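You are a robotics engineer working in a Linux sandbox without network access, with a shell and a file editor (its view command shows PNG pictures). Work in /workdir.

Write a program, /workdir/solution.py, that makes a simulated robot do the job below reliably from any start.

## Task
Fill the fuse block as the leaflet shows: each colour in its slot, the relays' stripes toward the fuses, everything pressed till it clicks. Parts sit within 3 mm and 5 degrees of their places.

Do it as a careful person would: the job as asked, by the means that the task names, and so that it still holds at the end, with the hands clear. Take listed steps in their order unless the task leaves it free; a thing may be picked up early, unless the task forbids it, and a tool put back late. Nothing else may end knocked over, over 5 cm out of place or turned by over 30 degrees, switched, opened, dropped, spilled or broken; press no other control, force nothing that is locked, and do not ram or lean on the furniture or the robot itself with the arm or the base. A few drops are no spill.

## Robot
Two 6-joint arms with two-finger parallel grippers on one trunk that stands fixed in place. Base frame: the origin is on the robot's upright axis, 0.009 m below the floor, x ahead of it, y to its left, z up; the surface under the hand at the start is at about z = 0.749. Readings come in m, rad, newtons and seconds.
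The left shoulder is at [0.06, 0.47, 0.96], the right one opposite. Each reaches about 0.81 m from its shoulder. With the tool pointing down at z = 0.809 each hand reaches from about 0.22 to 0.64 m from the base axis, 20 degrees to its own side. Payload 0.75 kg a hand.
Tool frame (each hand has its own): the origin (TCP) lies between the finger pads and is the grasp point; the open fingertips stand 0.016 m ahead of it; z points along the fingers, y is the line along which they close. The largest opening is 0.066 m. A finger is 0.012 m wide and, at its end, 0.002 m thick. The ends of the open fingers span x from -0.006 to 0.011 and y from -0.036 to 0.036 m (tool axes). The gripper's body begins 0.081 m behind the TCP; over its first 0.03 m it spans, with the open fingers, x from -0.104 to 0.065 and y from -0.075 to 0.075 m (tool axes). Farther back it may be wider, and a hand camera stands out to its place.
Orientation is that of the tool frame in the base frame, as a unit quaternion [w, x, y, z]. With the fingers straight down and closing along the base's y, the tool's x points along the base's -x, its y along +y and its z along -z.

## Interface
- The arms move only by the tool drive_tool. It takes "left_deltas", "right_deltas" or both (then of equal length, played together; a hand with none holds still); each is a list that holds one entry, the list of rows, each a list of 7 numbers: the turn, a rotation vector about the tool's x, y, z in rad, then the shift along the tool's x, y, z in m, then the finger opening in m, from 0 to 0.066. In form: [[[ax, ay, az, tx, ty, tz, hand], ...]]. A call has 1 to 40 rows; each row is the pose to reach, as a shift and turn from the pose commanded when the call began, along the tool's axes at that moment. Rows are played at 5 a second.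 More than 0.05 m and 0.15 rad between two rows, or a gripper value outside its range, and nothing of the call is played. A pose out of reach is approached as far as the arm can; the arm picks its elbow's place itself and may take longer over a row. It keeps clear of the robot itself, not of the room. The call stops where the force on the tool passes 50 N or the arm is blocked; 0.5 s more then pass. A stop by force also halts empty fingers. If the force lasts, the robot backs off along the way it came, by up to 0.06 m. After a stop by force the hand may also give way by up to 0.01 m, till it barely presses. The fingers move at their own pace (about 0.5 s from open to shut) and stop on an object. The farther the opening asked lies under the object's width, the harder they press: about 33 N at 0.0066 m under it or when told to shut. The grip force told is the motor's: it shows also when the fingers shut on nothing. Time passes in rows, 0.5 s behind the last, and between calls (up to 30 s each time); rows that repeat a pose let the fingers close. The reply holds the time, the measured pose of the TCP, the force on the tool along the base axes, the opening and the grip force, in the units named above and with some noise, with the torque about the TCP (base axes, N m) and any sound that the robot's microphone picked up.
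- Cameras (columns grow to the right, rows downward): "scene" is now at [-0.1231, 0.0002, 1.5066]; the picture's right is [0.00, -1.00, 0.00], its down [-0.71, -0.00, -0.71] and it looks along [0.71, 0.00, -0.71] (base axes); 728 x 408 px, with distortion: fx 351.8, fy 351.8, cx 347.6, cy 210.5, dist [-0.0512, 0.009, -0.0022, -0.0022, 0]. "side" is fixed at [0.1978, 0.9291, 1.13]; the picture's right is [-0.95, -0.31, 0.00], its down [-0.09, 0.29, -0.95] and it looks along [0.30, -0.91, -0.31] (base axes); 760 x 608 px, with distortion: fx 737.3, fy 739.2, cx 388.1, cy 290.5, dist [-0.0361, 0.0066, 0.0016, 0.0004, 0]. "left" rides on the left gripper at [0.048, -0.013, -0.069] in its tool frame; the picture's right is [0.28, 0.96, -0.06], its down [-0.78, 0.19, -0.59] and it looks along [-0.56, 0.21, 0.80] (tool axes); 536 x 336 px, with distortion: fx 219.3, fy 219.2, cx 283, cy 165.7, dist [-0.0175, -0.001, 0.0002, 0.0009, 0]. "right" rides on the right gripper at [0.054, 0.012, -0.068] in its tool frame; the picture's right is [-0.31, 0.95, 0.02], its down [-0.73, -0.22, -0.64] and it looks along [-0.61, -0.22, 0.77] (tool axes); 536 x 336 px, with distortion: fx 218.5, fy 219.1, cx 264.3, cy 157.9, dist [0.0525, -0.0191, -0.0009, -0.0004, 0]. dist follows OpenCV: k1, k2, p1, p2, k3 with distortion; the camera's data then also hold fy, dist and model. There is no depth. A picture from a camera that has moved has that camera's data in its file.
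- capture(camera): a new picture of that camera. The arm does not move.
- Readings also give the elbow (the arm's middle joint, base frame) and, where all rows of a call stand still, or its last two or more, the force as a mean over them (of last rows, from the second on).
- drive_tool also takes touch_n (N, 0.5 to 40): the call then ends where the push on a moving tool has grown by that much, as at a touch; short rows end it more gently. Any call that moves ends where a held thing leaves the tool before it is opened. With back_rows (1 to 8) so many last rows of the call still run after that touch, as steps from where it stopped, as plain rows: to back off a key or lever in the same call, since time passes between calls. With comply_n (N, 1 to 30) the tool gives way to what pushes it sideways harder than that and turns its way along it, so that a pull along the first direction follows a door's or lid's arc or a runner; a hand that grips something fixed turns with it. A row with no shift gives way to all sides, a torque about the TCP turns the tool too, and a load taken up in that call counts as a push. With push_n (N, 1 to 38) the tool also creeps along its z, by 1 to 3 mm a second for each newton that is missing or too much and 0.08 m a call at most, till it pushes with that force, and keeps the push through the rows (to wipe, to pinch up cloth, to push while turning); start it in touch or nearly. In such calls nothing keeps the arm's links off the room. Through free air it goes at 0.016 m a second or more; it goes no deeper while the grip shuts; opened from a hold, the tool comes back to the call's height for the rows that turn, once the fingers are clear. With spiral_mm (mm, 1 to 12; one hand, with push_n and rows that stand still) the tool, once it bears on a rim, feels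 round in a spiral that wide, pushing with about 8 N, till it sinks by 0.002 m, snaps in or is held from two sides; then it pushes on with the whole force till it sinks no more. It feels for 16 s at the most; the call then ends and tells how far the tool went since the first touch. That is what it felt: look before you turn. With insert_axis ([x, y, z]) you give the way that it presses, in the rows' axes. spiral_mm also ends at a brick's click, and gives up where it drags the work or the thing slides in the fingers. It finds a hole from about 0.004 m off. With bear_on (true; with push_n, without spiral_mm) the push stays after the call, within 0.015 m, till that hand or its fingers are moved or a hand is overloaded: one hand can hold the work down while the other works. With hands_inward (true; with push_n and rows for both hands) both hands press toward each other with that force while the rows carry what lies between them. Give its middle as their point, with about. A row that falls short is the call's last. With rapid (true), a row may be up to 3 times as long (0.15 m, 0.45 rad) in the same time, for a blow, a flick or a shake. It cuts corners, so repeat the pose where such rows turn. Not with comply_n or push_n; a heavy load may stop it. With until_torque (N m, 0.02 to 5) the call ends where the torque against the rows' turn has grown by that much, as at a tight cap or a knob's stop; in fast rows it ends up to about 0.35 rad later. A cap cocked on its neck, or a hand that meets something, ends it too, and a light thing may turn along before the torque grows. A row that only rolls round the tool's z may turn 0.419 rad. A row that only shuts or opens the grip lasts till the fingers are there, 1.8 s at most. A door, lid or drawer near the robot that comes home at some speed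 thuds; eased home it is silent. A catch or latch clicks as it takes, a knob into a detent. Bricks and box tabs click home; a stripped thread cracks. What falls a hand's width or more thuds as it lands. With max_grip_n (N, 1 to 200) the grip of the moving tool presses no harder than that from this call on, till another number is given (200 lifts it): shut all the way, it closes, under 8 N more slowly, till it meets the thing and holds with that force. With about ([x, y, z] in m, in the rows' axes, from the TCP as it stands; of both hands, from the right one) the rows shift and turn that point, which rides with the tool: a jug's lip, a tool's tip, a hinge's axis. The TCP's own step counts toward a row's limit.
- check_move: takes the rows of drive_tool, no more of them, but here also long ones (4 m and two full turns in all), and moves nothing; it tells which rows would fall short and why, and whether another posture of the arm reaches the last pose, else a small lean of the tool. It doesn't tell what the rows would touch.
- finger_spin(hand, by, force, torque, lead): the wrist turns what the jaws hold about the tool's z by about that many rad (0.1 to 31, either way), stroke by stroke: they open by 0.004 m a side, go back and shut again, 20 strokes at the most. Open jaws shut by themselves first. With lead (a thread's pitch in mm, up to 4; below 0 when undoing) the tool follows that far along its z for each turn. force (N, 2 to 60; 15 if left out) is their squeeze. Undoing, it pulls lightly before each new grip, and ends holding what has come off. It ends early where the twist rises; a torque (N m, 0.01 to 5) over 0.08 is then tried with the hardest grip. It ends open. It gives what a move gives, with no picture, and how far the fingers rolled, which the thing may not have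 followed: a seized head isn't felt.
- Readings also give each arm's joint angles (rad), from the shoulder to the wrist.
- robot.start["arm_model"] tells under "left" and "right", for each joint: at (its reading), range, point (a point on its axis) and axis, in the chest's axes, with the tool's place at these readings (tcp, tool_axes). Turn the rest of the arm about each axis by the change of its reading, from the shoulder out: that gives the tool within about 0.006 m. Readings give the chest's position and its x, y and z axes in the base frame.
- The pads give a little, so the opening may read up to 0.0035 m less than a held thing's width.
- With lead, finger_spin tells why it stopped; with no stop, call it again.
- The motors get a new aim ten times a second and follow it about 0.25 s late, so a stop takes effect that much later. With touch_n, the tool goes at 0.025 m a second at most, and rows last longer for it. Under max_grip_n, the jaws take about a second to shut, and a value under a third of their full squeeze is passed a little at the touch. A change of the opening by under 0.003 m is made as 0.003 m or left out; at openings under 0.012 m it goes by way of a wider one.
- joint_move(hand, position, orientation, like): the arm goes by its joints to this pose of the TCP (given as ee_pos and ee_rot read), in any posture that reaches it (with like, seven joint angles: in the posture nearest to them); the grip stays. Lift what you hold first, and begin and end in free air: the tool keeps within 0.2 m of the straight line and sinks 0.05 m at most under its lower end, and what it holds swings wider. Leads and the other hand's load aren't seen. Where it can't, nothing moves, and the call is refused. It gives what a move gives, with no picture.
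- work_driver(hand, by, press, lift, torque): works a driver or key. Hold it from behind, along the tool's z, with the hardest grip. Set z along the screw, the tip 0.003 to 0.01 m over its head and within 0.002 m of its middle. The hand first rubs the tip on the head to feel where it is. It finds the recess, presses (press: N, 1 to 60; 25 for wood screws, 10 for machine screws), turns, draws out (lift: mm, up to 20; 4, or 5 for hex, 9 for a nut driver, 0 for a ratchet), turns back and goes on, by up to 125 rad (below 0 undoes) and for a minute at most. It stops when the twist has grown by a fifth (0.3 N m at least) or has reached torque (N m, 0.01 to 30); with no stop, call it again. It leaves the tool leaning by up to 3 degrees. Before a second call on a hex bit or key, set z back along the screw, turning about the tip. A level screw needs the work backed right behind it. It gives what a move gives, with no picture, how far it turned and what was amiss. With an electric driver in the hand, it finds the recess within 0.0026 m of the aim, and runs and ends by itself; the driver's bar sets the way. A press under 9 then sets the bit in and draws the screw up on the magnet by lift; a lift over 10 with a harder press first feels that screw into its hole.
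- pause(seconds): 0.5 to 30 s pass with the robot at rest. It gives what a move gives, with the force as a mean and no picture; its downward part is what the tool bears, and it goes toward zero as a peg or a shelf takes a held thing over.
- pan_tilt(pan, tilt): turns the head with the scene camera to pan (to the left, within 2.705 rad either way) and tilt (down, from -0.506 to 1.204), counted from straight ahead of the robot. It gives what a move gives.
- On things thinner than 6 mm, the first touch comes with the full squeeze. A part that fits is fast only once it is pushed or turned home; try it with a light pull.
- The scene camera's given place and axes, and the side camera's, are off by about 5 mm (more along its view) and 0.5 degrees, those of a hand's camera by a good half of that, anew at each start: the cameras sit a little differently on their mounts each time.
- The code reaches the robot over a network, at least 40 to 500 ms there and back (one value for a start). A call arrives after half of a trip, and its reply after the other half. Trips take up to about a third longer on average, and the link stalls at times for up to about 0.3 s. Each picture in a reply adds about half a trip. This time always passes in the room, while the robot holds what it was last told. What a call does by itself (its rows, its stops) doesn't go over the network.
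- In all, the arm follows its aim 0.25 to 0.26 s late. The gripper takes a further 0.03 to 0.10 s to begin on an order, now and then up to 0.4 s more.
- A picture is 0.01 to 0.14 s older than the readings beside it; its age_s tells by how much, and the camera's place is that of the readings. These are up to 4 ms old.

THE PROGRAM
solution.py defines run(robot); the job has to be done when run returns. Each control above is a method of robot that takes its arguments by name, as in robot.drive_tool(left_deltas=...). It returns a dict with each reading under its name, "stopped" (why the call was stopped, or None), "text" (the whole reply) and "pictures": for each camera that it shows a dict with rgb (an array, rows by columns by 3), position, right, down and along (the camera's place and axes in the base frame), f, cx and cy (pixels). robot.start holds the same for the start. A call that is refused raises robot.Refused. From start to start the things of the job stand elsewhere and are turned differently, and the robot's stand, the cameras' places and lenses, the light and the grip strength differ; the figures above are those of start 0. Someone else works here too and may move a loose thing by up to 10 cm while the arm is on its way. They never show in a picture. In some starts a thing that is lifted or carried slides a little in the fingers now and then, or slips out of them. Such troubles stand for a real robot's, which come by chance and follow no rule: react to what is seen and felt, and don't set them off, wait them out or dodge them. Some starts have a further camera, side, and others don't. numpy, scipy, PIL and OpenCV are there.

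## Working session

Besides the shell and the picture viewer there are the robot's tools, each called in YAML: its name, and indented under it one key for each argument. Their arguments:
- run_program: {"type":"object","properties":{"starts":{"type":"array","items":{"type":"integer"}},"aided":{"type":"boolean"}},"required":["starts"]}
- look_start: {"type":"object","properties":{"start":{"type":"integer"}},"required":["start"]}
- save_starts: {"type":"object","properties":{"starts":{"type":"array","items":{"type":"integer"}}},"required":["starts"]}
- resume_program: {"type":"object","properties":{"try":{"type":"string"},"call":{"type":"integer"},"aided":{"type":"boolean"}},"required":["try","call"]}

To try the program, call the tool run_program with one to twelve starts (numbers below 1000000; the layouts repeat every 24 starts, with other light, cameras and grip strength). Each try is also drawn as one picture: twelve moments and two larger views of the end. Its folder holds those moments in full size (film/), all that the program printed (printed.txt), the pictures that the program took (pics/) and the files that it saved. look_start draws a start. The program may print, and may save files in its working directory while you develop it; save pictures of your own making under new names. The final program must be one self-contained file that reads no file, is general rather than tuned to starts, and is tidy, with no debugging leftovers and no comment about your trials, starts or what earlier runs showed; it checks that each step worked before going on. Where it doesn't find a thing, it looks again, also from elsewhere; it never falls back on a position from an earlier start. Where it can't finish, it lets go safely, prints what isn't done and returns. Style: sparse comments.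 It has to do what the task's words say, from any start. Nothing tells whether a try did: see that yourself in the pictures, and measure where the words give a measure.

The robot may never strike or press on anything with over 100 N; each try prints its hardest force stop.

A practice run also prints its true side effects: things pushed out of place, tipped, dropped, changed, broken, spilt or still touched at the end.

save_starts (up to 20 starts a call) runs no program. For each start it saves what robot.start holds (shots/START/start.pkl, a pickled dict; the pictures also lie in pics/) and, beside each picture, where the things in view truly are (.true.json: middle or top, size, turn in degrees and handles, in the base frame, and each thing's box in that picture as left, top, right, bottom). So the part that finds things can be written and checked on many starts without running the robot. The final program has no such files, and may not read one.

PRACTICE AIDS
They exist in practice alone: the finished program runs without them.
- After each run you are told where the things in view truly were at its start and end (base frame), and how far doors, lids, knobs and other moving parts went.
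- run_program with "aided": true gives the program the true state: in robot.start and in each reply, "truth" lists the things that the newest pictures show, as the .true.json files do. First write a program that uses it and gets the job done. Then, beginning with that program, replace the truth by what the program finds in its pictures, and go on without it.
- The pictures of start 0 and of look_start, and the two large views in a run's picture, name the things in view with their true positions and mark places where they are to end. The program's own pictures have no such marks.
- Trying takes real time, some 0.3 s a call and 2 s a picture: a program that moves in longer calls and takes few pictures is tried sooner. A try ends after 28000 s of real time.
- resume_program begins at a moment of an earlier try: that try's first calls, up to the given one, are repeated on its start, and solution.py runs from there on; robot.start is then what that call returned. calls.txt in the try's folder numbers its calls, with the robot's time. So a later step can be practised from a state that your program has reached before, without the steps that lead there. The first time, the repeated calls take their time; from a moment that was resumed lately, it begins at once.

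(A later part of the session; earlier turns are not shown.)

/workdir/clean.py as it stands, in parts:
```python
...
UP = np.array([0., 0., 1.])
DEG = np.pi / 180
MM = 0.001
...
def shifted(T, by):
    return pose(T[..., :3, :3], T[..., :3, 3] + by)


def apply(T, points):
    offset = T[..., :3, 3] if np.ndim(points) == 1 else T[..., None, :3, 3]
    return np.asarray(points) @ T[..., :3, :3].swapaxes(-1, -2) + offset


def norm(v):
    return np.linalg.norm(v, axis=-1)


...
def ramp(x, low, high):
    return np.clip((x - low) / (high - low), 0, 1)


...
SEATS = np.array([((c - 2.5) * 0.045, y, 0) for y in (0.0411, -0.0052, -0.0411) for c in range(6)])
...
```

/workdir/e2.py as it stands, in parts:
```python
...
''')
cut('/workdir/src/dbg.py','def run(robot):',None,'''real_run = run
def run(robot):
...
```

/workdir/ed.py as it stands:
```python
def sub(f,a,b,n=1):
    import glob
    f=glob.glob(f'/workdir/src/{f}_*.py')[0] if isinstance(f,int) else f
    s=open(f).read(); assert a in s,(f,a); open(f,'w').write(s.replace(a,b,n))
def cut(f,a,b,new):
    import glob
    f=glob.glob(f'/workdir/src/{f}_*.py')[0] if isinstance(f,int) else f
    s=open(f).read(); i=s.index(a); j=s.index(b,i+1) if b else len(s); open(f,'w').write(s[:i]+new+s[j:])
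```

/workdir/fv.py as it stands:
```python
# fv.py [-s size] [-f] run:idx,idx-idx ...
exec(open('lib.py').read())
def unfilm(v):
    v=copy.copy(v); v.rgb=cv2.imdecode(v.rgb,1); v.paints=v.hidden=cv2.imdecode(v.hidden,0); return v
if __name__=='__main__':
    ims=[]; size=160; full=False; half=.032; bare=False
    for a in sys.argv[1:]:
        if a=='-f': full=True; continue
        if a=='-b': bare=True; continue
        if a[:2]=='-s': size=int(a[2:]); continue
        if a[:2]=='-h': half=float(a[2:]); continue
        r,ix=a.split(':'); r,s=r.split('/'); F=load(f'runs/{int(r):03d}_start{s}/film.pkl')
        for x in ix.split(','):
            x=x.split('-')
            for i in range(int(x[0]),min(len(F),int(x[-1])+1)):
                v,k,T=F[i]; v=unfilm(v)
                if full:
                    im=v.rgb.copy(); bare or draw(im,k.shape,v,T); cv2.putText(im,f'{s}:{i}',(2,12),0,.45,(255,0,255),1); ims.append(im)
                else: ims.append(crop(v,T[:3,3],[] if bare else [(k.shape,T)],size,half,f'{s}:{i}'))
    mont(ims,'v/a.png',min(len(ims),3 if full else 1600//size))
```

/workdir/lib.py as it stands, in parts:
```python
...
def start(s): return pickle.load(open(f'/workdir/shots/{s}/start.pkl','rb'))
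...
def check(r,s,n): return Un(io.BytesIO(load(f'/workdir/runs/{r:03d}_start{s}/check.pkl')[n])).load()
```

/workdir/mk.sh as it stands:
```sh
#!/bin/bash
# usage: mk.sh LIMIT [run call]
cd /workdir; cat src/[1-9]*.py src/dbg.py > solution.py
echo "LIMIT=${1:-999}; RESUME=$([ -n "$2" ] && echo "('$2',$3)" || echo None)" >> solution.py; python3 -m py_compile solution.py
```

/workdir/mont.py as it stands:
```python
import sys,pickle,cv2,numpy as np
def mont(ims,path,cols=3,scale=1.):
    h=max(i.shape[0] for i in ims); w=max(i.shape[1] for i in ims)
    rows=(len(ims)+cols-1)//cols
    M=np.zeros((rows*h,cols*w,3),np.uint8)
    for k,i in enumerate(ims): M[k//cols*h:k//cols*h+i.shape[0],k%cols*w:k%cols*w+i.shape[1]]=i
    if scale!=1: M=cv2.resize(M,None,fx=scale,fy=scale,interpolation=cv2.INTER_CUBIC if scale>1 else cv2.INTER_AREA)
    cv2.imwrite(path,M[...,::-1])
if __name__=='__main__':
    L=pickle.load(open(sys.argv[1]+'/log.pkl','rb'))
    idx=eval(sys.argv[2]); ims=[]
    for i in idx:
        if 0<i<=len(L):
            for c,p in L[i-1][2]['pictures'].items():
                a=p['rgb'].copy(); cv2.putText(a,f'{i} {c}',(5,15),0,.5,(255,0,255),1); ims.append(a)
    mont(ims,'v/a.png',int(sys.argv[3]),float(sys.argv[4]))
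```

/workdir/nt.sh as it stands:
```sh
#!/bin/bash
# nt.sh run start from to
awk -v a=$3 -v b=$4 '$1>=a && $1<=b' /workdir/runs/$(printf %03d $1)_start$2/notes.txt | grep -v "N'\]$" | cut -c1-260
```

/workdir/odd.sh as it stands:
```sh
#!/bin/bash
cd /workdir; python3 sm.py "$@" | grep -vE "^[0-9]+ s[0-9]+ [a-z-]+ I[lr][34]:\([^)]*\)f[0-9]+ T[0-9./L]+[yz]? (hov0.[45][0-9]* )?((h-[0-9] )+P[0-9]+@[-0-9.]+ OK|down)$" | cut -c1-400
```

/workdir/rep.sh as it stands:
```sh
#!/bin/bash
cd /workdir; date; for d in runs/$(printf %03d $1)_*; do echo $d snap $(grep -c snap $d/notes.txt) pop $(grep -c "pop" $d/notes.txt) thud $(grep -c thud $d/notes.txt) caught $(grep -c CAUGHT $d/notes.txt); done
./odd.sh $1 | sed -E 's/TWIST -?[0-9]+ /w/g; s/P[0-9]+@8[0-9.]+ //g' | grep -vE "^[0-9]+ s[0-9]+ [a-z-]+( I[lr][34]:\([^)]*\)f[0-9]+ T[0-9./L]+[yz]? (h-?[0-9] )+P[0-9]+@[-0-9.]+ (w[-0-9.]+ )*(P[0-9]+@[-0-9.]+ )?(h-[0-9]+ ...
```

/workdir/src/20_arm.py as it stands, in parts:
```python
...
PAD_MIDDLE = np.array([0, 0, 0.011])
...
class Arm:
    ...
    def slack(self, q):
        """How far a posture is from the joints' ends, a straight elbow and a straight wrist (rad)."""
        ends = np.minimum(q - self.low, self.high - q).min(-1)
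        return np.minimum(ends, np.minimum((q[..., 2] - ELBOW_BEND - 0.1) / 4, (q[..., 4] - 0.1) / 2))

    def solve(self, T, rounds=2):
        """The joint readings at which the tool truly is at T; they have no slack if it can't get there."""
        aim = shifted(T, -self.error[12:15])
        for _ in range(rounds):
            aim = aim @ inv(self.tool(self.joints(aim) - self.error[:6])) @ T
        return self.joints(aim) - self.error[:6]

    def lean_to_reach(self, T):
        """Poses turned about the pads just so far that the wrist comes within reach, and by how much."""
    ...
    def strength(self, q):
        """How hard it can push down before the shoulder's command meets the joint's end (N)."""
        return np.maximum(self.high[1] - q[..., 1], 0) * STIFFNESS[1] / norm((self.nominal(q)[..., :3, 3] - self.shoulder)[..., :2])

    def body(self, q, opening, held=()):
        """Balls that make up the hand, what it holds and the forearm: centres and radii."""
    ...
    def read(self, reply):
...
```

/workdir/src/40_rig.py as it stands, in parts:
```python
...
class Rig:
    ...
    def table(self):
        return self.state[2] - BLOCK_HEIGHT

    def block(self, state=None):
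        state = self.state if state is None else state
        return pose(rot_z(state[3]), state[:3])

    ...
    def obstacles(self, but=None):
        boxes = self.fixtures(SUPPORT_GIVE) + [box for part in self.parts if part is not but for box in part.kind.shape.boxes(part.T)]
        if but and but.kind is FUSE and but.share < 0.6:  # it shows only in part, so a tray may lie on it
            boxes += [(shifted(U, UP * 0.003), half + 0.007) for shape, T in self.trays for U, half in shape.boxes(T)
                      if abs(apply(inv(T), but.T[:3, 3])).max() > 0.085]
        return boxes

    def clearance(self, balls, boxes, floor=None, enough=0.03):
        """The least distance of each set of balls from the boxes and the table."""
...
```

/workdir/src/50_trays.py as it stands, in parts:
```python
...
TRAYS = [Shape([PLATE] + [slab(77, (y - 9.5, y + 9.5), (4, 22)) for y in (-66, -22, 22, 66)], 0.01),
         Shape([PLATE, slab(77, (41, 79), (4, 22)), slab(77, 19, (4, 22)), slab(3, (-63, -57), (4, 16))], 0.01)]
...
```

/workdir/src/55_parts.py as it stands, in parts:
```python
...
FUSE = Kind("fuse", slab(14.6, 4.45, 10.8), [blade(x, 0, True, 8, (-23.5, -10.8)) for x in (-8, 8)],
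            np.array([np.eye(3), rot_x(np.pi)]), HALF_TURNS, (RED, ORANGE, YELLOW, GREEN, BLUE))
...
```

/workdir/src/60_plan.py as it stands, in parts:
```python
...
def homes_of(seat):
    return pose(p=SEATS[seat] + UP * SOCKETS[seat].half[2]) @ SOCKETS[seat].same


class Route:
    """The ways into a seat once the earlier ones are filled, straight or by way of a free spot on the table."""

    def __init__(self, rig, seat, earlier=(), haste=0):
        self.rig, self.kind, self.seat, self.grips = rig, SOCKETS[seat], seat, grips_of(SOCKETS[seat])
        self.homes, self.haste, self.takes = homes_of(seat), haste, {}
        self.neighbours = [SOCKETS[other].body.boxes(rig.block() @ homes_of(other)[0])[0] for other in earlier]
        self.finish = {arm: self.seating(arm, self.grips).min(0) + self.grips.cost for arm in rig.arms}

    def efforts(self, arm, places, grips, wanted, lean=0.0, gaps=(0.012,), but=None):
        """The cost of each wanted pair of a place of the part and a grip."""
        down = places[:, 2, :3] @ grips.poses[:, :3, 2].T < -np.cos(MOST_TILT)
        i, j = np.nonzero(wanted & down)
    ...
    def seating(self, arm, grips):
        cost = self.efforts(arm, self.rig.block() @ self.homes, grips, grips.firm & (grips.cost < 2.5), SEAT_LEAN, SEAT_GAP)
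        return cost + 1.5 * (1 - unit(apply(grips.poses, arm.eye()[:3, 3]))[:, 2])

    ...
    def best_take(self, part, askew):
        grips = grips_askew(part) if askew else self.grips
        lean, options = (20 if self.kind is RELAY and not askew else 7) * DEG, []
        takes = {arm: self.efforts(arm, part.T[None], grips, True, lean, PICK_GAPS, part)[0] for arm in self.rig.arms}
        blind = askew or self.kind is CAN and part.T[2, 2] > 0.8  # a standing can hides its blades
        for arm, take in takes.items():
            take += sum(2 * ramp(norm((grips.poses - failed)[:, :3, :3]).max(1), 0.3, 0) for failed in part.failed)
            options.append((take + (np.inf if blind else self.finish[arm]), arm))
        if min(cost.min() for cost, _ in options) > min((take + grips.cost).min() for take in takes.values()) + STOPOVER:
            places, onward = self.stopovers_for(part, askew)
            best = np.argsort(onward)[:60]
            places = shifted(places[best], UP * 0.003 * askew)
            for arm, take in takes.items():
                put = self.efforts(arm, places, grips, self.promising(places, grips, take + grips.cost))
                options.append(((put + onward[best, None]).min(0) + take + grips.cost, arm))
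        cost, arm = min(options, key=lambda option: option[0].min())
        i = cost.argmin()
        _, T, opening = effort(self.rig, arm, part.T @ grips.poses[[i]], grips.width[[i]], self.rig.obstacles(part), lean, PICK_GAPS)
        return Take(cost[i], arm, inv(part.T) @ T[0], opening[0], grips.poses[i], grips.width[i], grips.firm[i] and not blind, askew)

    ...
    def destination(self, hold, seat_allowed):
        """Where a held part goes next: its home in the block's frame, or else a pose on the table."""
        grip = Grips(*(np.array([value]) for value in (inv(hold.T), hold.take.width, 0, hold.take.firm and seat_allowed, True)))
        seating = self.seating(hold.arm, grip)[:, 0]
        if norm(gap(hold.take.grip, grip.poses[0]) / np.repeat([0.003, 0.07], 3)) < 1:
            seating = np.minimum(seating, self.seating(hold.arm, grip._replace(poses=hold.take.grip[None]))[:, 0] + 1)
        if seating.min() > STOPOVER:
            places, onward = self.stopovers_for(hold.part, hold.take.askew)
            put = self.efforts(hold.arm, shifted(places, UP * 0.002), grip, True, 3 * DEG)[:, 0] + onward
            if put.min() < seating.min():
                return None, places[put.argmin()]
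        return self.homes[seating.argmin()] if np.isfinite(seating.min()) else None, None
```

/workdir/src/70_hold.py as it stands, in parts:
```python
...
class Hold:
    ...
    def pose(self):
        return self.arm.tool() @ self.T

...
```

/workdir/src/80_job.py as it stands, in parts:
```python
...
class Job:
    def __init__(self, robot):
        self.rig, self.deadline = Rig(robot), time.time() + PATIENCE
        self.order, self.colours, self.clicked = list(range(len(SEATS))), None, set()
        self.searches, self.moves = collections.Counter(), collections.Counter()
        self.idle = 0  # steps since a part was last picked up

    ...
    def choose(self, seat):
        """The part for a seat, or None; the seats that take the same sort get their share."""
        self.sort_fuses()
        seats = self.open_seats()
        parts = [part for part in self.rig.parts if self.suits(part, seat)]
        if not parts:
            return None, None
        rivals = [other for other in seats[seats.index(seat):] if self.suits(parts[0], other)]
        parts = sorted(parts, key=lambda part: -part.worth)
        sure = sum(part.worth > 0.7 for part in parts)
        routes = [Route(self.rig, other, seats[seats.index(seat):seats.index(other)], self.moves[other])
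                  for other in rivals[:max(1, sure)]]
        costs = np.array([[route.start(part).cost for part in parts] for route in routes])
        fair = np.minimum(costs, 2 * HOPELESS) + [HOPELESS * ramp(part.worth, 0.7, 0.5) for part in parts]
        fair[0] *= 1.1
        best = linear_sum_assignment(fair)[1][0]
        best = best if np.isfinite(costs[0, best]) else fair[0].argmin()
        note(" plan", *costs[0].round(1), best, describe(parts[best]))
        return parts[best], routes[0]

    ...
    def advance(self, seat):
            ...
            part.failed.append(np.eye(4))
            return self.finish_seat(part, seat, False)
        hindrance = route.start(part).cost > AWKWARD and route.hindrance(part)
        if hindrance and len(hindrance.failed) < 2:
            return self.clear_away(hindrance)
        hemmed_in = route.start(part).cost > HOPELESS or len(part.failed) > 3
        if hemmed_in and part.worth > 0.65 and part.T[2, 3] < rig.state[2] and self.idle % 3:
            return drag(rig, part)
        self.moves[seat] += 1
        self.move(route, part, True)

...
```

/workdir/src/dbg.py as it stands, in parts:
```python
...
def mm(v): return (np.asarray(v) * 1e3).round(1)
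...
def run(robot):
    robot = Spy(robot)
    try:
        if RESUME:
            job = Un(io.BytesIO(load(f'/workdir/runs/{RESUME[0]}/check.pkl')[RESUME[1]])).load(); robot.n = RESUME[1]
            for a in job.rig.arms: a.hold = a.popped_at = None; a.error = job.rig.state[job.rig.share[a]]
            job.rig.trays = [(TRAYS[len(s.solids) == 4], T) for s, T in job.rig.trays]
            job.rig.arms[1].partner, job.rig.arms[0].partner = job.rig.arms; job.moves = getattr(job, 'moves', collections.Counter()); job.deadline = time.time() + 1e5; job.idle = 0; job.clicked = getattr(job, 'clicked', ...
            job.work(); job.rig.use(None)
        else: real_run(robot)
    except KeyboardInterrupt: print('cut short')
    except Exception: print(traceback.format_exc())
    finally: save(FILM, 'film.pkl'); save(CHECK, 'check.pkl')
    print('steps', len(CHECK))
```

```bash
cd /workdir && ./rep.sh 53 | cut -c1-300; python3 sm.py 53/1019 | cut -c1-220
```

```text
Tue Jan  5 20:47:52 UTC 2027
runs/053_start1019 snap 13 pop 0 thud 0 caught 0
runs/053_start1020 snap 18 pop 0 thud 0 caught 0
runs/053_start1021 snap 18 pop 0 thud 0 caught 0
runs/053_start1022 snap 18 pop 0 thud 0 caught 0
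runs/053_start1023 snap 18 pop 0 thud 0 caught 0
runs/053_start1024 snap 18 pop 0 thud 0 caught 0
## runs/053_start1019 1176 2308.6 ==== seat 14 fuse yellow cpu 408 wall 2617 rss 546
131 s1 whi-relay Ir3:white-relay(0.74,-0.29,t90,w0.76)>Nonef13 stock stock
205 s0 bla-relay Ir3:(0.59,-0.21,t1,w0.96)f28 T6.7/9/20/L17 stripes down
644 s7 gre-fuse Ir3:(0.27,-0.00,t90,w0.90)f126 T7.1/46/44 held0.41f132 h-3 P38@-1.6 held0.27f133 h-13 TAMP 0.77 f134 TAMPED True [-0.2 0.7 1.9] OK
752 s10 red-fuse tight way -7.8 Il3:(0.25,0.30,t90,w0.92)f149 T15.1/10/90z down
## runs/053_start1020 823 1333.8 ==== seat 0 relay black cpu 237 wall 1797 rss 506
664 s13 red-fuse Il3:(0.43,0.19,t90,w0.86)f131 T7.0/30/60 h-4 # drive_tool ['stopped in row 2 (left hand): the held thing left the tool; the commanded pose is now the measured one'] P38@-1.0 TROUBLE the part slipped out
699 s13 red-fuse Il3:(0.44,0.07,t0,w0.87)f138 TAMP 0.78 f141 TAMPED True [-0.2 0.7 -0. ] OK
716 s12 yel-fuse stock
## runs/053_start1021 845 1316.1 ==== seat 0 relay black cpu 235 wall 1789 rss 466
82 s5 whi-can Ir3:(0.43,-0.17,t90,w0.93)f0 T2.1/30/60 h-1 h-3 w0.2 OK
114 s4 whi-relay Ir3:(0.55,-0.21,t1,w0.99)f7 T3.1/49/50 h-1 h-3 P38@2.6 h-9 TAMP 0.83 f15 TAMPED False [ 1.6 -0.7 2.1] TAMP 0.72 f16 TAMPED True [1.6 2.1 4.6] OK
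363 s0 bla-relay Ir3:black-relay(0.65,-0.37,t90,w0.90)>Nonef60 stock stock
## runs/053_start1022 1081 2144.8 ==== seat 0 relay black cpu 289 wall 2562 rss 503
114 s1 whi-relay Ir3:(0.54,-0.34,t0,w0.94)f7 T11.0/38/38 h-2 h-2 w8.9 w4.5 P33@5.1 h-6 TAMP 0.7 f15 TAMPED True [-4. 6.6 -2.4] OK
216 s2 bla-relay Ir3:(0.68,-0.42,t90,w0.76)f28 T15.7/6/90/L6 held0.4f32 down
237 s2 bla-relay Ir3:(0.27,0.00,t91,w0.89)f33 T9.0/47/44 h-2 h-2 P27@9.0 w8.0 w7.8 held0.41f40 h-4 FAILED h-3 h-2 w5.0 w4.8 P38@3.4 held0.43f43 h-7 TAMP 0.5 f44 TAMPED False [ 2.9 -1.4 5. ] TAMP 0.79 f45 TAMPED True [ 2.1 1.4 -1.1] OK
323 s3 bla-relay Ir3:(0.66,-0.34,t90,w0.89)f46 T7.0/40/50 h-4 P20@5.7 w4.9 P33@4.9 h-7 TAMP 0.76 f54 TAMPED False [ 0.1 -0.2 1.2] TAMP 0.62 f55 TAMPED False [1.3 1.4 2.6] SILENT None
386 s3 bla-relay Ir3:(0.61,-0.10,t1,w0.88)f56 T3.2/38/38 P20@0.3 OK
405 s4 whi-relay Ir3:(0.47,-0.31,t89,w0.90)f60 T5.8/45/44 h-0 h-1 h-1 h-1 FAILED h-1 h-2 P27@6.1 w2.3 OK
678 s11 gre-fuse Il3:(0.70,0.35,t90,w0.84)f119 T11.3/52/123z TROUBLE the part slipped out
696 s11 gre-fuse Ir3:green-fuse(0.27,-0.00,t90,w0.84)>Nonef123 stock stock
717 s11 gre-fuse stock
## runs/053_start1023 827 1554.2 ==== seat 0 relay black cpu 278 wall 1969 rss 477
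164 s3 bla-relay Il3:(0.27,0.00,t90,w0.89)f20 T0.6/52/38 held0.47f24 h-1 h-3 P27@1.1 OK
414 s11 gre-fuse Il3:(0.44,0.26,t81,w0.82)f77 T2.7/26/60 TROUBLE the grip missed
431 s11 gre-fuse Il3:(0.44,0.26,t90,w0.74)f81 T12.5/43/47y held0.44f87 h-3 P27@1.3 OK
## runs/053_start1024 812 1531.2 ==== seat 0 relay black cpu 219 wall 1913 rss 452
102 s5 whi-can Il3:(0.27,0.00,t90,w0.92)f5 T0.5/45/47 h-2 h-2 w4.0 w2.4 P27@-2.4 OK
375 s11 gre-fuse Ir3:(0.27,-0.00,t90,w0.90)f69 T2.1/52/38 h-4 P38@-9.8 SLID OK
408 s10 red-fuse Ir3:(0.61,-0.18,t0,w0.85)f76 T1.0/34/34 h-5 P38@-7.6 SLID TAMP 0.76 f83 TAMPED True [-0.1 0.3 -1.8] OK
## runs/053_start1019 1176 2308.6 ==== seat 14 fuse yellow cpu 408 wall 2617 rss 546
80 s5 whi-can Ir3:(0.60,-0.26,t1,w0.88)f0 T4.8/54/54 down
101 s5 whi-can Ir3:(0.27,-0.00,t90,w0.83)f6 T0.6/39/54 h-6 P20@-0.3 OK
131 s1 whi-relay Ir3:white-relay(0.74,-0.29,t90,w0.76)>Nonef13 stock stock
151 s1 whi-relay Ir3:(0.70,-0.36,t90,w0.79)f16 T7.4/20/110 down
172 s1 whi-relay Il3:(0.27,0.00,t90,w0.93)f21 T1.1/52/38 h-6 P12@-0.0 OK
205 s0 bla-relay Ir3:(0.59,-0.21,t1,w0.96)f28 T6.7/9/20/L17 stripes down
228 s0 bla-relay Ir3:(0.27,0.00,t0,w1.00)f33 T1.3/34/34 h4 h4 h-4 P20@4.1 OK
262 s2 bla-relay Il3:(0.46,-0.16,t90,w0.97)f40 T5.4/56/38/L7 h-1 h-5 P33@-3.0 OK
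299 s3 bla-relay Ir3:(0.65,-0.32,t90,w0.92)f47 T5.4/20/70 down
320 s3 bla-relay Il3:(0.27,0.00,t90,w0.96)f52 T1.0/52/38 h-4 P20@0.5 OK
351 s4 whi-relay Ir3:(0.58,-0.15,t0,w0.91)f59 T7.4/60/60 down
371 s4 whi-relay Il3:(0.27,0.00,t90,w0.93)f64 T2.7/49/41 h-7 P12@1.7 OK
401 s6 blu-fuse Il3:(0.45,0.43,t90,w0.92)f71 T14.1/0/90 down
420 s6 blu-fuse Ir3:(0.27,-0.00,t90,w0.89)f76 T4.4/49/41 down
443 s6 blu-fuse Ir3:(0.36,0.00,t90,w0.88)f81 T5.0/49/41 down
465 s6 blu-fuse Ir3:(0.27,0.00,t90,w0.90)f86 T5.5/49/41 down
487 s6 blu-fuse Ir3:(0.36,-0.00,t90,w0.88)f91 T5.0/49/41 down
511 s6 blu-fuse Ir3:(0.27,0.00,t90,w0.90)f96 T5.7/49/41 down
533 s6 blu-fuse Ir3:(0.36,0.00,t90,w0.88)f101 T4.9/49/41 down
555 s6 blu-fuse Ir3:(0.27,0.00,t90,w0.90)f106 T5.5/49/41 down
579 s6 blu-fuse Ir3:(0.36,0.00,t90,w0.87)f111 T4.7/49/41 down
601 s6 blu-fuse Ir3:(0.27,-0.00,t90,w0.89)f116 T5.1/49/41 down
623 s7 gre-fuse Il3:(0.57,0.24,t101,w0.90)f121 T20.4/11/90 down
644 s7 gre-fuse Ir3:(0.27,-0.00,t90,w0.90)f126 T7.1/46/44 held0.41f132 h-3 P38@-1.6 held0.27f133 h-13 TAMP 0.77 f134 P20@838.5 TAMPED True [-0.2 0.7 1.9] OK
687 s8 ora-fuse Il3:(0.54,0.29,t0,w0.94)f135 T0.7/28/28y h-3 P20@-1.0 OK
720 s9 yel-fuse Il3:(0.49,0.33,t0,w0.94)f142 T0.6/20/20y h-6 P20@-0.9 OK
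752 s10 red-fuse tight way -7.8 Il3:(0.25,0.30,t90,w0.92)f149 T15.1/10/90z down
774 s10 red-fuse Il3:(0.27,-0.00,t90,w0.90)f155 T7.9/49/41 h-3 P27@-0.8 OK
806 s11 gre-fuse Il3:(0.71,0.39,t90,w0.92)f162 T2.5/36/54 h-3 P20@-1.3 OK
837 s6 blu-fuse Ir3:(0.36,0.00,t90,w0.88)f169 T5.4/49/41 down
860 s6 blu-fuse Ir3:(0.27,-0.00,t90,w0.91)f174 T6.1/49/41 down
882 s6 blu-fuse Ir3:(0.36,-0.00,t90,w0.88)f179 T5.5/49/41 down
905 s6 blu-fuse Ir3:(0.27,0.00,t90,w0.91)f184 T6.1/49/41 down
927 s6 blu-fuse Ir3:(0.36,0.00,t90,w0.89)f189 T5.6/49/41 down
950 s6 blu-fuse Ir3:(0.27,0.00,t90,w0.90)f194 T6.1/49/41 down
972 s6 blu-fuse Ir3:(0.36,-0.00,t90,w0.88)f199 T5.5/49/41 down
994 s6 blu-fuse Ir3:(0.27,0.00,t90,w0.90)f204 T6.1/49/41 down
1016 s6 blu-fuse Ir3:(0.36,-0.00,t90,w0.89)f209 T5.5/49/41 down
1039 s6 blu-fuse Ir3:(0.27,-0.00,t90,w0.91)f214 T6.0/49/41 down
1063 s12 yel-fuse Il3:(0.39,0.26,t90,w0.91)f219 T10.0/0/90 down
1085 s12 yel-fuse Ir3:(0.27,-0.00,t90,w0.89)f224 T5.1/46/44 h-4 P27@-2.5 OK
1120 s13 red-fuse Il3:(0.53,0.34,t0,w0.91)f231 T0.8/41/41y h-5 P20@-1.0 OK
1153 s14 yel-fuse Il4:(0.66,0.45,t90,w0.89)f238 T12.1/20/70 down
1176 s14 yel-fuse
```

```bash
cd /workdir && ./nt.sh 53 1019 420 490 | grep -v withdraw; python3 fv.py -s320 -h.04 53/1019:79,80,84,85,89,90,94,95,129,130
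```

```text
420 867.9 ==== seat 6 fuse blue cpu 192 wall 1038 rss 324
420 867.9  plan 5.6 4.6 0 blue-fuse(0.27,0.00,t90,w0.92)
427 885.5  inspect right 3 blue-fuse(0.27,0.00,t90,w0.92) -> blue-fuse(0.27,-0.00,t90,w0.89) [ 0.3 -0.4  1.5] 0.34 221 f76 f77 f78
427 885.5  take 4.4 tilt 49 41 lean 0  [-0. -2.  2.] 29.2 42.2
429 889.0   hover 0.83 [-0.8 -0.3 -0.7] f79
430 891.1     settle [ 0.8 -0.4  1.5]
431 893.1     settle [-1.1 -2.  -3.8]
432 894.3     settle [-1.5 -1.8 -2.5]
433 895.9     settle [-0.9 -1.2 -3.5]
434 897.3     settle [-1.2 -0.8 -2.5]
435 899.0   shut -1.0 [  2.    0.3   2.8 -12.1  14.9  -7.1]
437 901.1   held 0.77 [0.5 0.1 0.4] [ 0. -0. -0.] f80
439 905.7     settle [-0.2 -0.9  0.9]
440 907.5   down [0.4 2.3 0.8]
441 908.7   release 12.0 [30. 30. 30. 30. 30. 30. 30. 30. 30.]
443 912.0 ==== seat 6 fuse blue cpu 197 wall 1077 rss 329
443 912.0  plan 5.6 4.6 0 blue-fuse(0.36,0.00,t90,w0.89)
449 928.8  inspect right 3 blue-fuse(0.36,0.00,t90,w0.89) -> blue-fuse(0.36,0.00,t90,w0.88) [0.2 1.3 0.8] 0.33 218 f81 f82 f83
449 928.8  take 5.0 tilt 49 41 lean 0  [0. 2. 2.] 29.2 42.2
451 933.5   hover 0.78 [-0.5  0.9 -0. ] f84
452 935.4     settle [ 0.3 -0.2 -0. ]
453 937.4     settle [-1.3 -0.7 -3.9]
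454 938.6     settle [-1.1 -0.4 -2.7]
455 940.2     settle [-1.1 -0.6 -3.8]
456 941.5     settle [-1.8 -1.  -2.6]
457 943.3   shut -1.0 [ 4.3 -0.7  0.7 -2.5 12.2 -1.9]
459 945.5   held 0.77 [ 0.  -0.1  0.1] [-0.   0.1  0.1] f85
461 949.4     settle [0.5 0.9 1. ]
462 951.1   down [-0.1  1.4  0.7]
463 952.4   release 12.0 [11.5 11.5 11.5 11.5 11.5 11.5 11.5 11.5 11.5]
465 955.5 ==== seat 6 fuse blue cpu 203 wall 1118 rss 333
465 955.5  plan 5.6 4.6 0 blue-fuse(0.27,0.00,t90,w0.88)
471 970.8  inspect right 3 blue-fuse(0.27,0.00,t90,w0.88) -> blue-fuse(0.27,0.00,t90,w0.90) [-0.2  1.4  0.2] 0.35 221 f86 f87 f88
471 970.8  take 5.5 tilt 49 41 lean 0  [-0. -2.  2.] 29.2 42.2
473 975.2   hover 0.81 [-0.6  0.8  0.1] f89
474 977.1     settle [-0.2 -0.7  0.6]
475 979.0     settle [-0.7 -0.7 -3.9]
476 980.2     settle [-1.4 -1.2 -2.7]
477 981.8     settle [-1.5 -1.3 -3.9]
478 983.2     settle [-1.8 -1.4 -2.8]
479 984.9   shut -1.0 [ 3.4  2.3  2.  -7.  12.5 -3.7]
481 987.1   held 0.84 [0.  0.  0.2] [-0.   0.1  0. ] f90
483 990.8     settle [0.  0.3 1.1]
484 992.4   down [0.3 0.6 0.5]
485 993.6   release 12.0 [30. 30. 30. 30. 30. 30. 30. 30. 30.]
487 996.7 ==== seat 6 fuse blue cpu 209 wall 1154 rss 344
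487 996.7  plan 5.6 4.6 0 blue-fuse(0.36,0.00,t90,w0.90)
```

View /workdir/v/a.png

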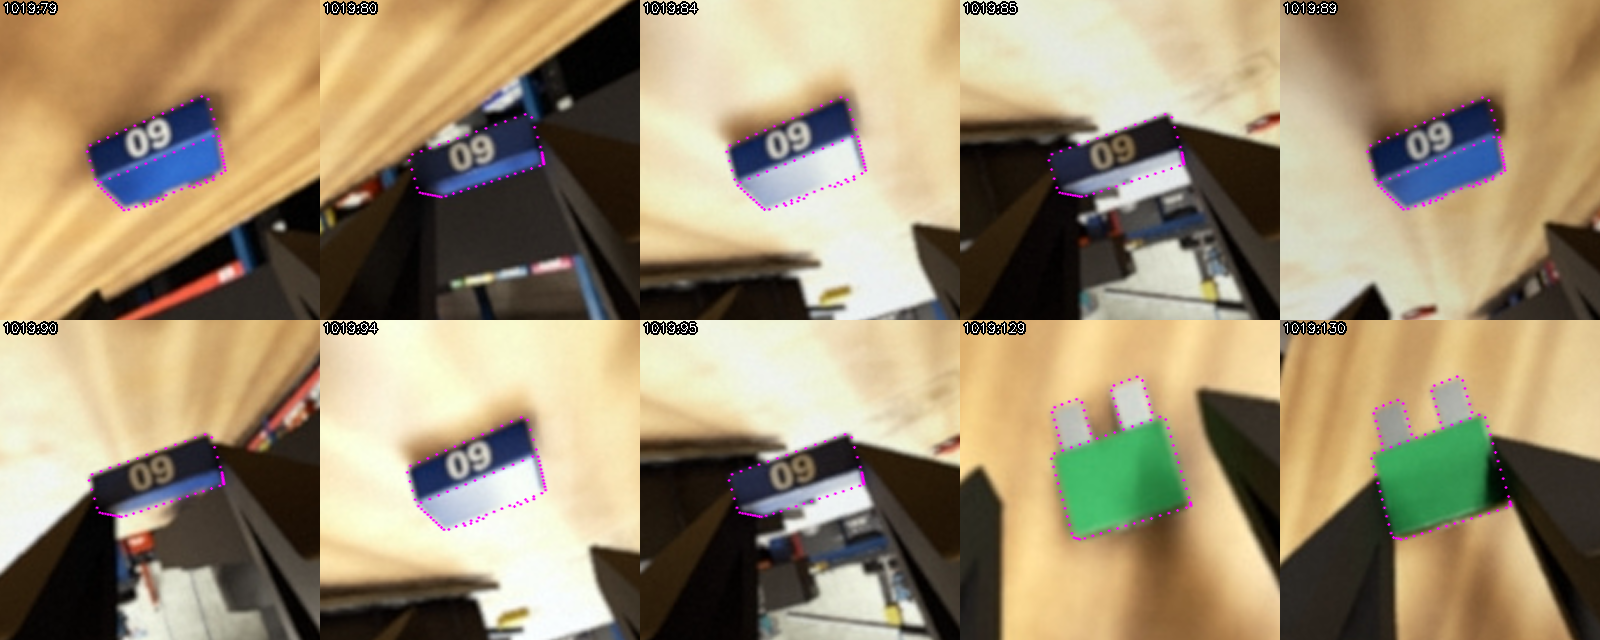

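```bash
cd /workdir && cat > t81.py <<'E'
exec(open('lib.py').read())
job=check(53,1019,443); rig=job.rig
rig.trays = [(TRAYS[len(s.solids) == 4], T) for s, T in rig.trays]
for a in rig.arms: a.hold=None
p=[p for p in rig.parts if p.kind is FUSE and abs(p.T[0,3]-.36)<.02 and abs(p.T[1,3])<.02][0]
r=Route(rig,6); k=r.start(p); print(k.cost,k.arm.name,mm(apply(k.grip,PAD_MIDDLE)),k.grip)
print('seat',apply(rig.block(),SEATS[6]),[norm((apply(rig.block(),SEATS[6])-a.shoulder)[:2]) for a in rig.arms])
arm=k.arm
for d in ([0,0,0],[2.5,0,3.2],[4.3,0,.8]):
    g=inv(pose(p=np.array(d)*MM)@inv(k.grip))
    T,ang=arm.lean_to_reach(rig.block()@r.homes@g); q=arm.solve(T)
    print(d,ang/DEG,np.arccos(-T[:,2,2])/DEG,arm.slack(q),arm.slack(arm.solve(shifted(T,UP*.03))),arm.strength(q),mm(rig.clearance(arm.body(q,np.array([k.width+.004]*2)),rig.obstacles(),0,.008)),q)
for a in rig.arms:
    f=r.finish[a]; i=np.argsort(f)[:400:25]
    print(a.name,np.isfinite(f).sum())
    for j in i: print('  ',round(f[j],1),round(np.arccos(-r.grips.poses[j][2,2])/DEG),np.sign(r.grips.poses[j][2,0]),mm(apply(r.grips.poses[j],PAD_MIDDLE)),mm(r.grips.width[j]))
E
python3 t81.py
```

```text
5.561028246503824 right [-0. -2.  2.] [[ 0.      1.      0.     -0.    ]
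 [ 0.7547 -0.      0.6561 -0.0092]
 [ 0.6561  0.     -0.7547  0.0103]
 [ 0.      0.      0.      1.    ]]
seat [ 0.6054 -0.0332  0.7987] [np.float64(0.7420780063384681), np.float64(0.6986599349174178)]
[0, 0, 0] [70.0125  0.    ] [29.0217 41.    ] [0.0514 0.0304] [0.0356 0.0277] [17.0775 82.0319] [5.2 0.5] [[ 0.6644  1.1666  0.5016  0.0291  0.9721 -0.0973]
 [ 0.6578  0.9594  1.0026  0.064   0.4693  3.024 ]]
[2.5, 0, 3.2] [71.2329  0.    ] [30.2417 41.    ] [0.0514 0.0313] [0.0361 0.0285] [16.2418 88.1352] [ 5.9 -3.1] [[ 0.6644  1.169   0.5016  0.029   0.9484 -0.0972]
 [ 0.6577  0.9416  1.0356  0.0649  0.4541  3.023 ]]
[4.3, 0, 0.8] [71.1166  0.    ] [30.1254 41.    ] [0.0481 0.0316] [0.0371 0.0287] [14.817  86.2048] [ 2.9 -3.3] [[ 0.6643  1.1737  0.5016  0.029   0.9458 -0.0972]
 [ 0.6577  0.9476  1.0343  0.0651  0.4494  3.0227]]
left 72
   4.5 47 1.0 [0. 0. 5.] 8.9
   8.7 44 -1.0 [0. 0. 2.] 8.9
   11.0 50 -1.0 [ 0.  0. -1.] 8.9
   inf 90 -1.0 [ 5.   2.  -6.4] 34.3
   inf 90 -1.0 [ 5.   3.  -6.4] 34.3
   inf 0 0.0 [-0. -1. -1.] 29.2
   inf 34 1.0 [-0. -3.  2.] 29.2
   inf 38 1.0 [-0. -2.  5.] 29.2
   inf 41 1.0 [-0. -4. -4.] 29.2
   inf 38 1.0 [-0. -1. -1.] 29.2
   inf 41 1.0 [0. 0. 2.] 29.2
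   inf 44 1.0 [0. 1. 5.] 29.2
   inf 47 1.0 [ 0.  3. -4.] 29.2
   inf 47 1.0 [-0. -3. -1.] 29.2
   inf 50 1.0 [-0. -2.  2.] 29.2
   inf 54 1.0 [-0. -1.  5.] 29.2
right 788
   1.8 34 1.0 [-0.  0.  2.] 29.2
   2.2 38 1.0 [0. 1. 5.] 29.2
   2.3 38 1.0 [0. 0. 2.] 29.2
   2.4 38 1.0 [0. 2. 2.] 29.2
   2.6 34 1.0 [0. 2. 2.] 29.2
   3.2 44 1.0 [0. 0. 5.] 29.2
   3.5 38 -1.0 [0. 4. 2.] 29.2
   3.8 41 1.0 [-0. -4.  2.] 29.2
   4.4 34 -1.0 [0. 4. 5.] 29.2
   4.7 28 1.0 [-0. -3.  2.] 29.2
   5.3 28 1.0 [-0. -1.  2.] 29.2
   5.6 28 1.0 [0. 0. 5.] 29.2
   6.0 28 -1.0 [0. 1. 2.] 29.2
   6.2 28 1.0 [-0. -3. -1.] 29.2
   6.6 28 -1.0 [ 0.  1. -1.] 29.2
   6.9 28 1.0 [-0. -3. -4.] 29.2
```

```bash
cd /workdir && python3 - <<'E'
from ed import *
sub(60,'''class Route:
    """The ways into a seat once the earlier ones are filled, straight or by way of a free spot on the table."""

    def __init__(self, rig, seat, earlier=(), haste=0):
''','''def likeness(grips, others):
    """For each grip, about how many of the others have the tool turned alike."""
    return sum(ramp(norm((grips.poses - other)[:, :3, :3]).max(1), 0.3, 0) for other in others)


class Route:
    """The ways into a seat once the earlier ones are filled, straight or by way of a free spot on the table."""

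    def __init__(self, rig, seat, earlier=(), tried=()):
''')
sub(60,"homes_of(seat), haste, {}","homes_of(seat), len(tried), {}")
sub(60,'''        self.finish = {arm: self.seating(arm, self.grips).min(0) + self.grips.cost for arm in rig.arms}
''','''        self.finish = {arm: self.seating(arm, self.grips).min(0) + self.grips.cost
                       + 1.5 * likeness(self.grips, [take.grip for take in tried if take.arm is arm]) for arm in rig.arms}
''')
sub(60,"take += sum(2 * ramp(norm((grips.poses - failed)[:, :3, :3]).max(1), 0.3, 0) for failed in part.failed)","take += 2 * likeness(grips, part.failed)")
sub(60,"np.repeat([0.003, 0.07], 3)) < 1:","np.repeat([0.003, 0.07], 3)) < min(1 + 0.3 * self.haste, 2.5):")
sub(80,"self.searches, self.moves = collections.Counter(), collections.Counter()","self.searches, self.tried = collections.Counter(), collections.defaultdict(list)")
sub(80,"self.moves[other])","self.tried[other])")
sub(80,"self.moves[seat] += 1","self.tried[seat].append(route.start(part))")
sub('src/dbg.py',"job.moves = getattr(job, 'moves', collections.Counter())","job.tried = getattr(job, 'tried', collections.defaultdict(list))")
E
grep -n "moves" src/*.py; ./nt.sh 53 1022 323 405 | grep -v -E "withdraw|settle"; ./nt.sh 53 1022 114 160 | grep -v -E "withdraw"
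```

```text
src/15_shapes.py:77:        moves = (view.project(centre + shifts) - view.project(centre) + 0.5).astype(np.float32)
src/15_shapes.py:79:        u, v = (np.clip(pixels[:, None, :, i] + moves[:, :, None, i], 0, n - 1).astype(np.int32) for i, n in enumerate((w, h)))
src/60_plan.py:136:        moves = np.hstack([(self.efforts(arm, places, grips, grips.plain) + grips.cost / 2)[:, grips.plain] for arm in rig.arms])
src/60_plan.py:138:            onward = np.minimum(onward, (moves + (moves.T + onward + risk + STOPOVER).min(1)).min(1))
323 666.9 SEATED 2
323 666.9 ==== seat 3 relay black cpu 152 wall 840 rss 298
323 666.9  plan 7.1 0 black-relay(0.66,-0.34,t90,w0.93)
329 678.6  inspect right 3 black-relay(0.66,-0.34,t90,w0.93) -> black-relay(0.66,-0.34,t90,w0.89) [-0.3 -0.2  0.8] 0.28 0 f46 f47 f48
329 678.6  take 7.0 tilt 40 50 lean 0  [ 4.  0. -1.] 27.6 40.6
331 683.1   hover 0.82 [ 0.3 -0.  -0.5] f49
337 693.2   shut -0.7 [ 0.6 -0.4 -0.2  4.2  3.7 10.9]
339 695.5   held 0.79 [ 0.2 -0.4  0.1] [-0.1 -0.   0.1] f50
341 701.2   held 0.68 [ 0.1 -0.   0.1] [-0.1  0.1 -0. ] f51
341 701.2   block 14 3.3 [ 0.6  0.6 -0.   2. ]
343 704.1   held 0.63 [-0.   0.4  0.1] [ 0.  -0.   0.1] f52
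343 704.1   block 14 3.0 [ 0.1 -0.1  0.   0.1]
348 712.5   height -3.7 [-0.4  0.4] False
349 713.9   press 12 6.5 [0.2, 1.5, 9.2] 11 False
350 715.3   press 20 5.7 [-6.1, -1.5, 9.1] 10 False
351 716.9   TWIST 2 4.9
352 718.3   press 33 4.9 [6.5, 1.4, 10.1] 8 False
354 719.4     wide 0.55 0.55 [-0.   0.  -0.1 -3.7 -7.5  2.5]
354 719.4   held 0.55 [-0.  0.  0.] [ 0.1 -0.   0. ] f53
354 719.4   height -7.2 [0, 0] False
355 721.5   release 12.0 [8.  7.9 7.9 7.9 7.9 7.9 7.9 7.9 7.8]
359 727.4   TAMP 0.76 f54
365 737.8     tips [-1.8  2.2  5.4]
366 739.1   press 20 825.7 [-3.9, -3.1, 19.9] 90 False
366 739.1     tips [-1.7  0.1  3.5]
367 740.5   press 27 825.1 [1.3, 1.1, 25.0] 89 False
367 740.5     tips [-2.1 -0.6  2.9]
368 741.8   press 33 824.8 [-2.5, -2.1, 30.5] 89 False
368 741.8     tips [-1.6 -0.7  2.5]
369 743.2   press 38 823.6 [2.7, 1.1, 32.5] 88 False
369 743.2     tips [0.1 0.  1.3]
370 744.5   press 43 823.4 [-1.2, -1.0, 36.7] 88 False
370 744.5   TAMPED False [ 0.1 -0.2  1.2]
374 751.0   TAMP 0.62 f55
379 759.7     tips [-0.3  0.9  5.1]
380 761.0   press 20 826.7 [6.9, 3.7, 18.4] 83 False
380 761.0     tips [-0.6  1.2  4. ]
381 762.3   press 27 825.8 [-8.1, -5.5, 24.8] 81 False
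381 762.3     tips [-0.7  1.2  3.1]
382 763.6   press 33 825.7 [-0.6, -2.1, 30.6] 80 False
382 763.6     tips [-0.9  1.2  2.9]
383 765.0   press 38 825.5 [-1.3, -1.8, 34.2] 80 False
383 765.0     tips [-1.   1.3  2.8]
384 766.2   press 43 825.3 [4.7, 3.0, 36.3] 79 False
384 766.2   TAMPED False [1.3 1.4 2.6]
386 769.3   SILENT None
386 769.3 ==== seat 3 relay black cpu 157 wall 958 rss 317
392 786.2  inspect right 3 black-relay(0.62,-0.10,t0,w0.89) -> black-relay(0.61,-0.10,t1,w0.88) [-2.2 -1.7 -1.3] 0.32 0 f56 f57 f58
392 786.2  take 3.2 tilt 38 38 lean 0  [0. 0. 3.] 27.6 40.6
394 793.7   hover 0.7 [ 0.1  0.5 -0.2] f59
399 802.3   shut -0.8 [-1.6  0.8 -0.3  1.6 -4.9 -3.6]
400 803.6   press 12 1.1 [-3.1, -3.6, 15.0] 81 False
401 804.9    # drive_tool ['heard: snap']
401 804.9   press 20 0.3 [-4.6, -3.6, 20.4] 80 True
403 807.9   release 8.0 [6.2 5.7 5.2 4.7 4.3 3.8 3.3 2.8 2.4]
405 811.3 SEATED 3
405 811.3 ==== seat 4 relay white cpu 160 wall 997 rss 317
405 811.3  plan 6.2 0 white-relay(0.47,-0.31,t90,w0.76)
114 255.4 SEATED 5
114 255.4 ==== seat 1 relay white cpu 90 wall 348 rss 291
114 255.4  plan 10.9 21.8 0 white-relay(0.54,-0.34,t0,w0.85)
120 271.8  inspect right 3 white-relay(0.54,-0.34,t0,w0.85) -> white-relay(0.54,-0.34,t0,w0.94) [ 0.  -0.2 -0.6] 0.37 0 f7 f8 f9
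120 271.8  take 11.0 tilt 38 38 lean 0  [0. 4. 7.] 27.6 40.6
122 279.0   hover 0.77 [ 0.4  0.1 -0.5] f10
123 281.2     settle [ 2.2 -0.8  3.1]
124 282.6     settle [-0.7 -0.9 -0.9]
125 284.7     settle [-0.  -0.5  1.6]
126 286.0     settle [ 0.2 -0.3 -2.1]
127 287.4   shut -0.8 [ 3.  -0.8  5.9  8.4 -3.9 -4.1]
129 289.7     wide 0.43 0.85 [ 0.  -1.4  4.1 -6.  -1.4 -3.1]
129 289.7   held 0.85 [-1.4 -0.  -4.1] [0.2 0.3 0.1] f11
131 295.0   held 0.83 [-0.  -0.2 -0.1] [-0.  -0.  -0.1] f12
131 295.0   block 4 1.8 [ 0.5  0.   0.1 -0.9]
133 297.9   held 0.74 [-0.   0.1  0. ] [ 0.1 -0.2 -0.2] f13
133 297.9   block 9 1.3 [-0.4  0.4 -0.  -0.2]
134 300.3     settle [ 1.9 -0.6  2.1]
135 301.6     settle [1.6 0.2 2.4]
136 303.0     settle [ 0.5 -0.1  0.2]
137 304.5     settle [-0.1 -0.1  1.8]
138 306.5   height -2.1 [-0.1  0.8] False
139 311.4   height -2.1 [0.  1.2] False
140 312.8   press 12 9.6 [6.0, 6.8, 11.8] 21 False
141 314.0   press 20 8.9 [4.9, 6.1, 20.5] 21 False
142 315.3   press 27 8.7 [3.2, 3.5, 19.9] 20 False
143 316.8   TWIST 2 8.9
144 318.6   TWIST -2 4.5
145 319.9   press 33 5.1 [-14.0, -18.3, 3.4] 5 False
147 321.0   held 0.7 [-0.1 -0.  -0.1] [ 0.  -0.1 -0. ] f14
147 321.0   height -6.0 [0, 0] False
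148 322.8   release 12.0 [18.2 18.2 18.1 18.1 18.  17.9 17.9 17.8 17.8]
152 329.9   TAMP 0.7 f15
153 332.4     settle [-1.7 -0.7 -2.6]
154 333.8     settle [1.3 1.  2.2]
155 335.1     settle [0.1 0.5 1.7]
156 336.4     settle [-0.   0.3  1.9]
157 338.1     tips [-1.3  2.7  5.5]
158 339.4   press 20 822.7 [-5.8, -3.7, 19.6] 51 False
158 339.4     tips [-1.   2.4  2.3]
159 340.7    # drive_tool ['heard: snap']
159 340.7   press 27 818.1 [0.6, 1.6, 26.2] 49 True
159 340.7     tips [-6.7 -4.  -2.3]
159 340.7     tips [-6.7 -4.  -2.3]
159 340.7     tips [-6.7 -4.  -2.3]
159 340.7   TAMPED True [-4.   6.6 -2.4]
```

```bash
cd /workdir && ./mk.sh 5 053_start1019 420
```

```text
(no output)
```

resume_program:
  try: "runs/053_start1019"
  call: 420

```text
start 1019: the program ran to its end; ended at 1139 s after 132 calls; force stops 0; side effects: none; picture: runs/054_start1019/film.png
truly, at the start (base frame, m): fuse block middle [0.528, 0.052, 0.782], turned 130.0 degrees; cube relay middle [0.458, -0.16, 0.762], turned -80.0 degrees; cube relay middle [0.58, -0.153, 0.776], turned -79.0 degrees; cube relay middle [0.591, -0.206, 0.776], turned -94.0 degrees; cube relay middle [0.654, -0.315, 0.762], turned 13.0 degrees; cube relay middle [0.73, -0.297, 0.762], turned -132.0 degrees; flasher can middle [0.601, -0.26, 0.779], turned 101.0 degrees; blade fuse middle [0.453, 0.438, 0.752], turned -41.0 degrees; blade fuse middle [0.71, 0.389, 0.752], turned -103.0 degrees; blade fuse middle [0.521, 0.497, 0.752], turned -76.0 degrees; blade fuse middle [0.662, 0.455, 0.752], turned -25.0 degrees; blade fuse middle [0.258, 0.296, 0.752], turned -130.0 degrees; blade fuse middle [0.571, 0.252, 0.755], turned -9.0 degrees; blade fuse middle [0.485, 0.327,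 0.775], turned -73.0 degrees; blade fuse middle [0.527, 0.339, 0.775], turned -73.0 degrees; blade fuse middle [0.385, 0.265, 0.752], turned 68.0 degrees
truly, at the end (base frame, m): fuse block middle [0.527, 0.051, 0.782], turned 129.0 degrees; cube relay middle [0.51, 0.009, 0.806], turned 130.0 degrees; cube relay middle [0.454, 0.078, 0.806], turned 130.0 degrees; cube relay middle [0.568, -0.062, 0.806], turned 129.0 degrees; cube relay middle [0.482, 0.043, 0.805], turned 129.0 degrees; cube relay middle [0.539, -0.027, 0.806], turned 129.0 degrees; flasher can middle [0.425, 0.112, 0.808], turned 128.0 degrees; blade fuse middle [0.603, -0.033, 0.804], turned 129.0 degrees; blade fuse middle [0.71, 0.389, 0.752], turned -103.0 degrees; blade fuse middle [0.521, 0.497, 0.752], turned -76.0 degrees; blade fuse middle [0.662, 0.455, 0.752], turned -25.0 degrees; blade fuse middle [0.258, 0.296, 0.752], turned -130.0 degrees; blade fuse middle [0.575, 0.002, 0.804], turned 129.0 degrees; blade fuse middle [0.485, 0.327, 0.775], turned -73.0 degrees; blade fuse middle [0.527, 0.339, 0.775], turned -73.0 degrees; blade fuse middle [0.385, 0.265, 0.752], turned 68.0 degrees
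cut short
steps 6
```

```bash
cd /workdir; python3 sm.py 54/1019 | cut -c1-220
```

```text
## runs/054_start1019 552 1138.5 ==== seat 8 fuse orange cpu 49 wall 928 rss 217
420 s6 blu-fuse Ir3:(0.27,-0.00,t90,w0.87)f0 T4.5/49/41 down
441 s6 blu-fuse Ir3:(0.36,0.00,t90,w0.88)f5 T4.8/49/41 down
463 s6 blu-fuse Ir3:(0.27,-0.00,t90,w0.90)f10 T6.9/49/41 h-3 h-6 P33@1.2 OK
499 s7 gre-fuse Il3:(0.57,0.24,t101,w0.89)f17 T20.5/11/90 down
522 s7 gre-fuse Ir3:(0.27,-0.00,t90,w0.90)f22 T6.5/46/44 h-4 P20@0.6 OK
552 s8 ora-fuse
```

```bash
cd /workdir && sed -i 's/> 2300:/> 2800:/' src/dbg.py && ./mk.sh 80 && cp -r src old/v43
```

```text
(no output)
```

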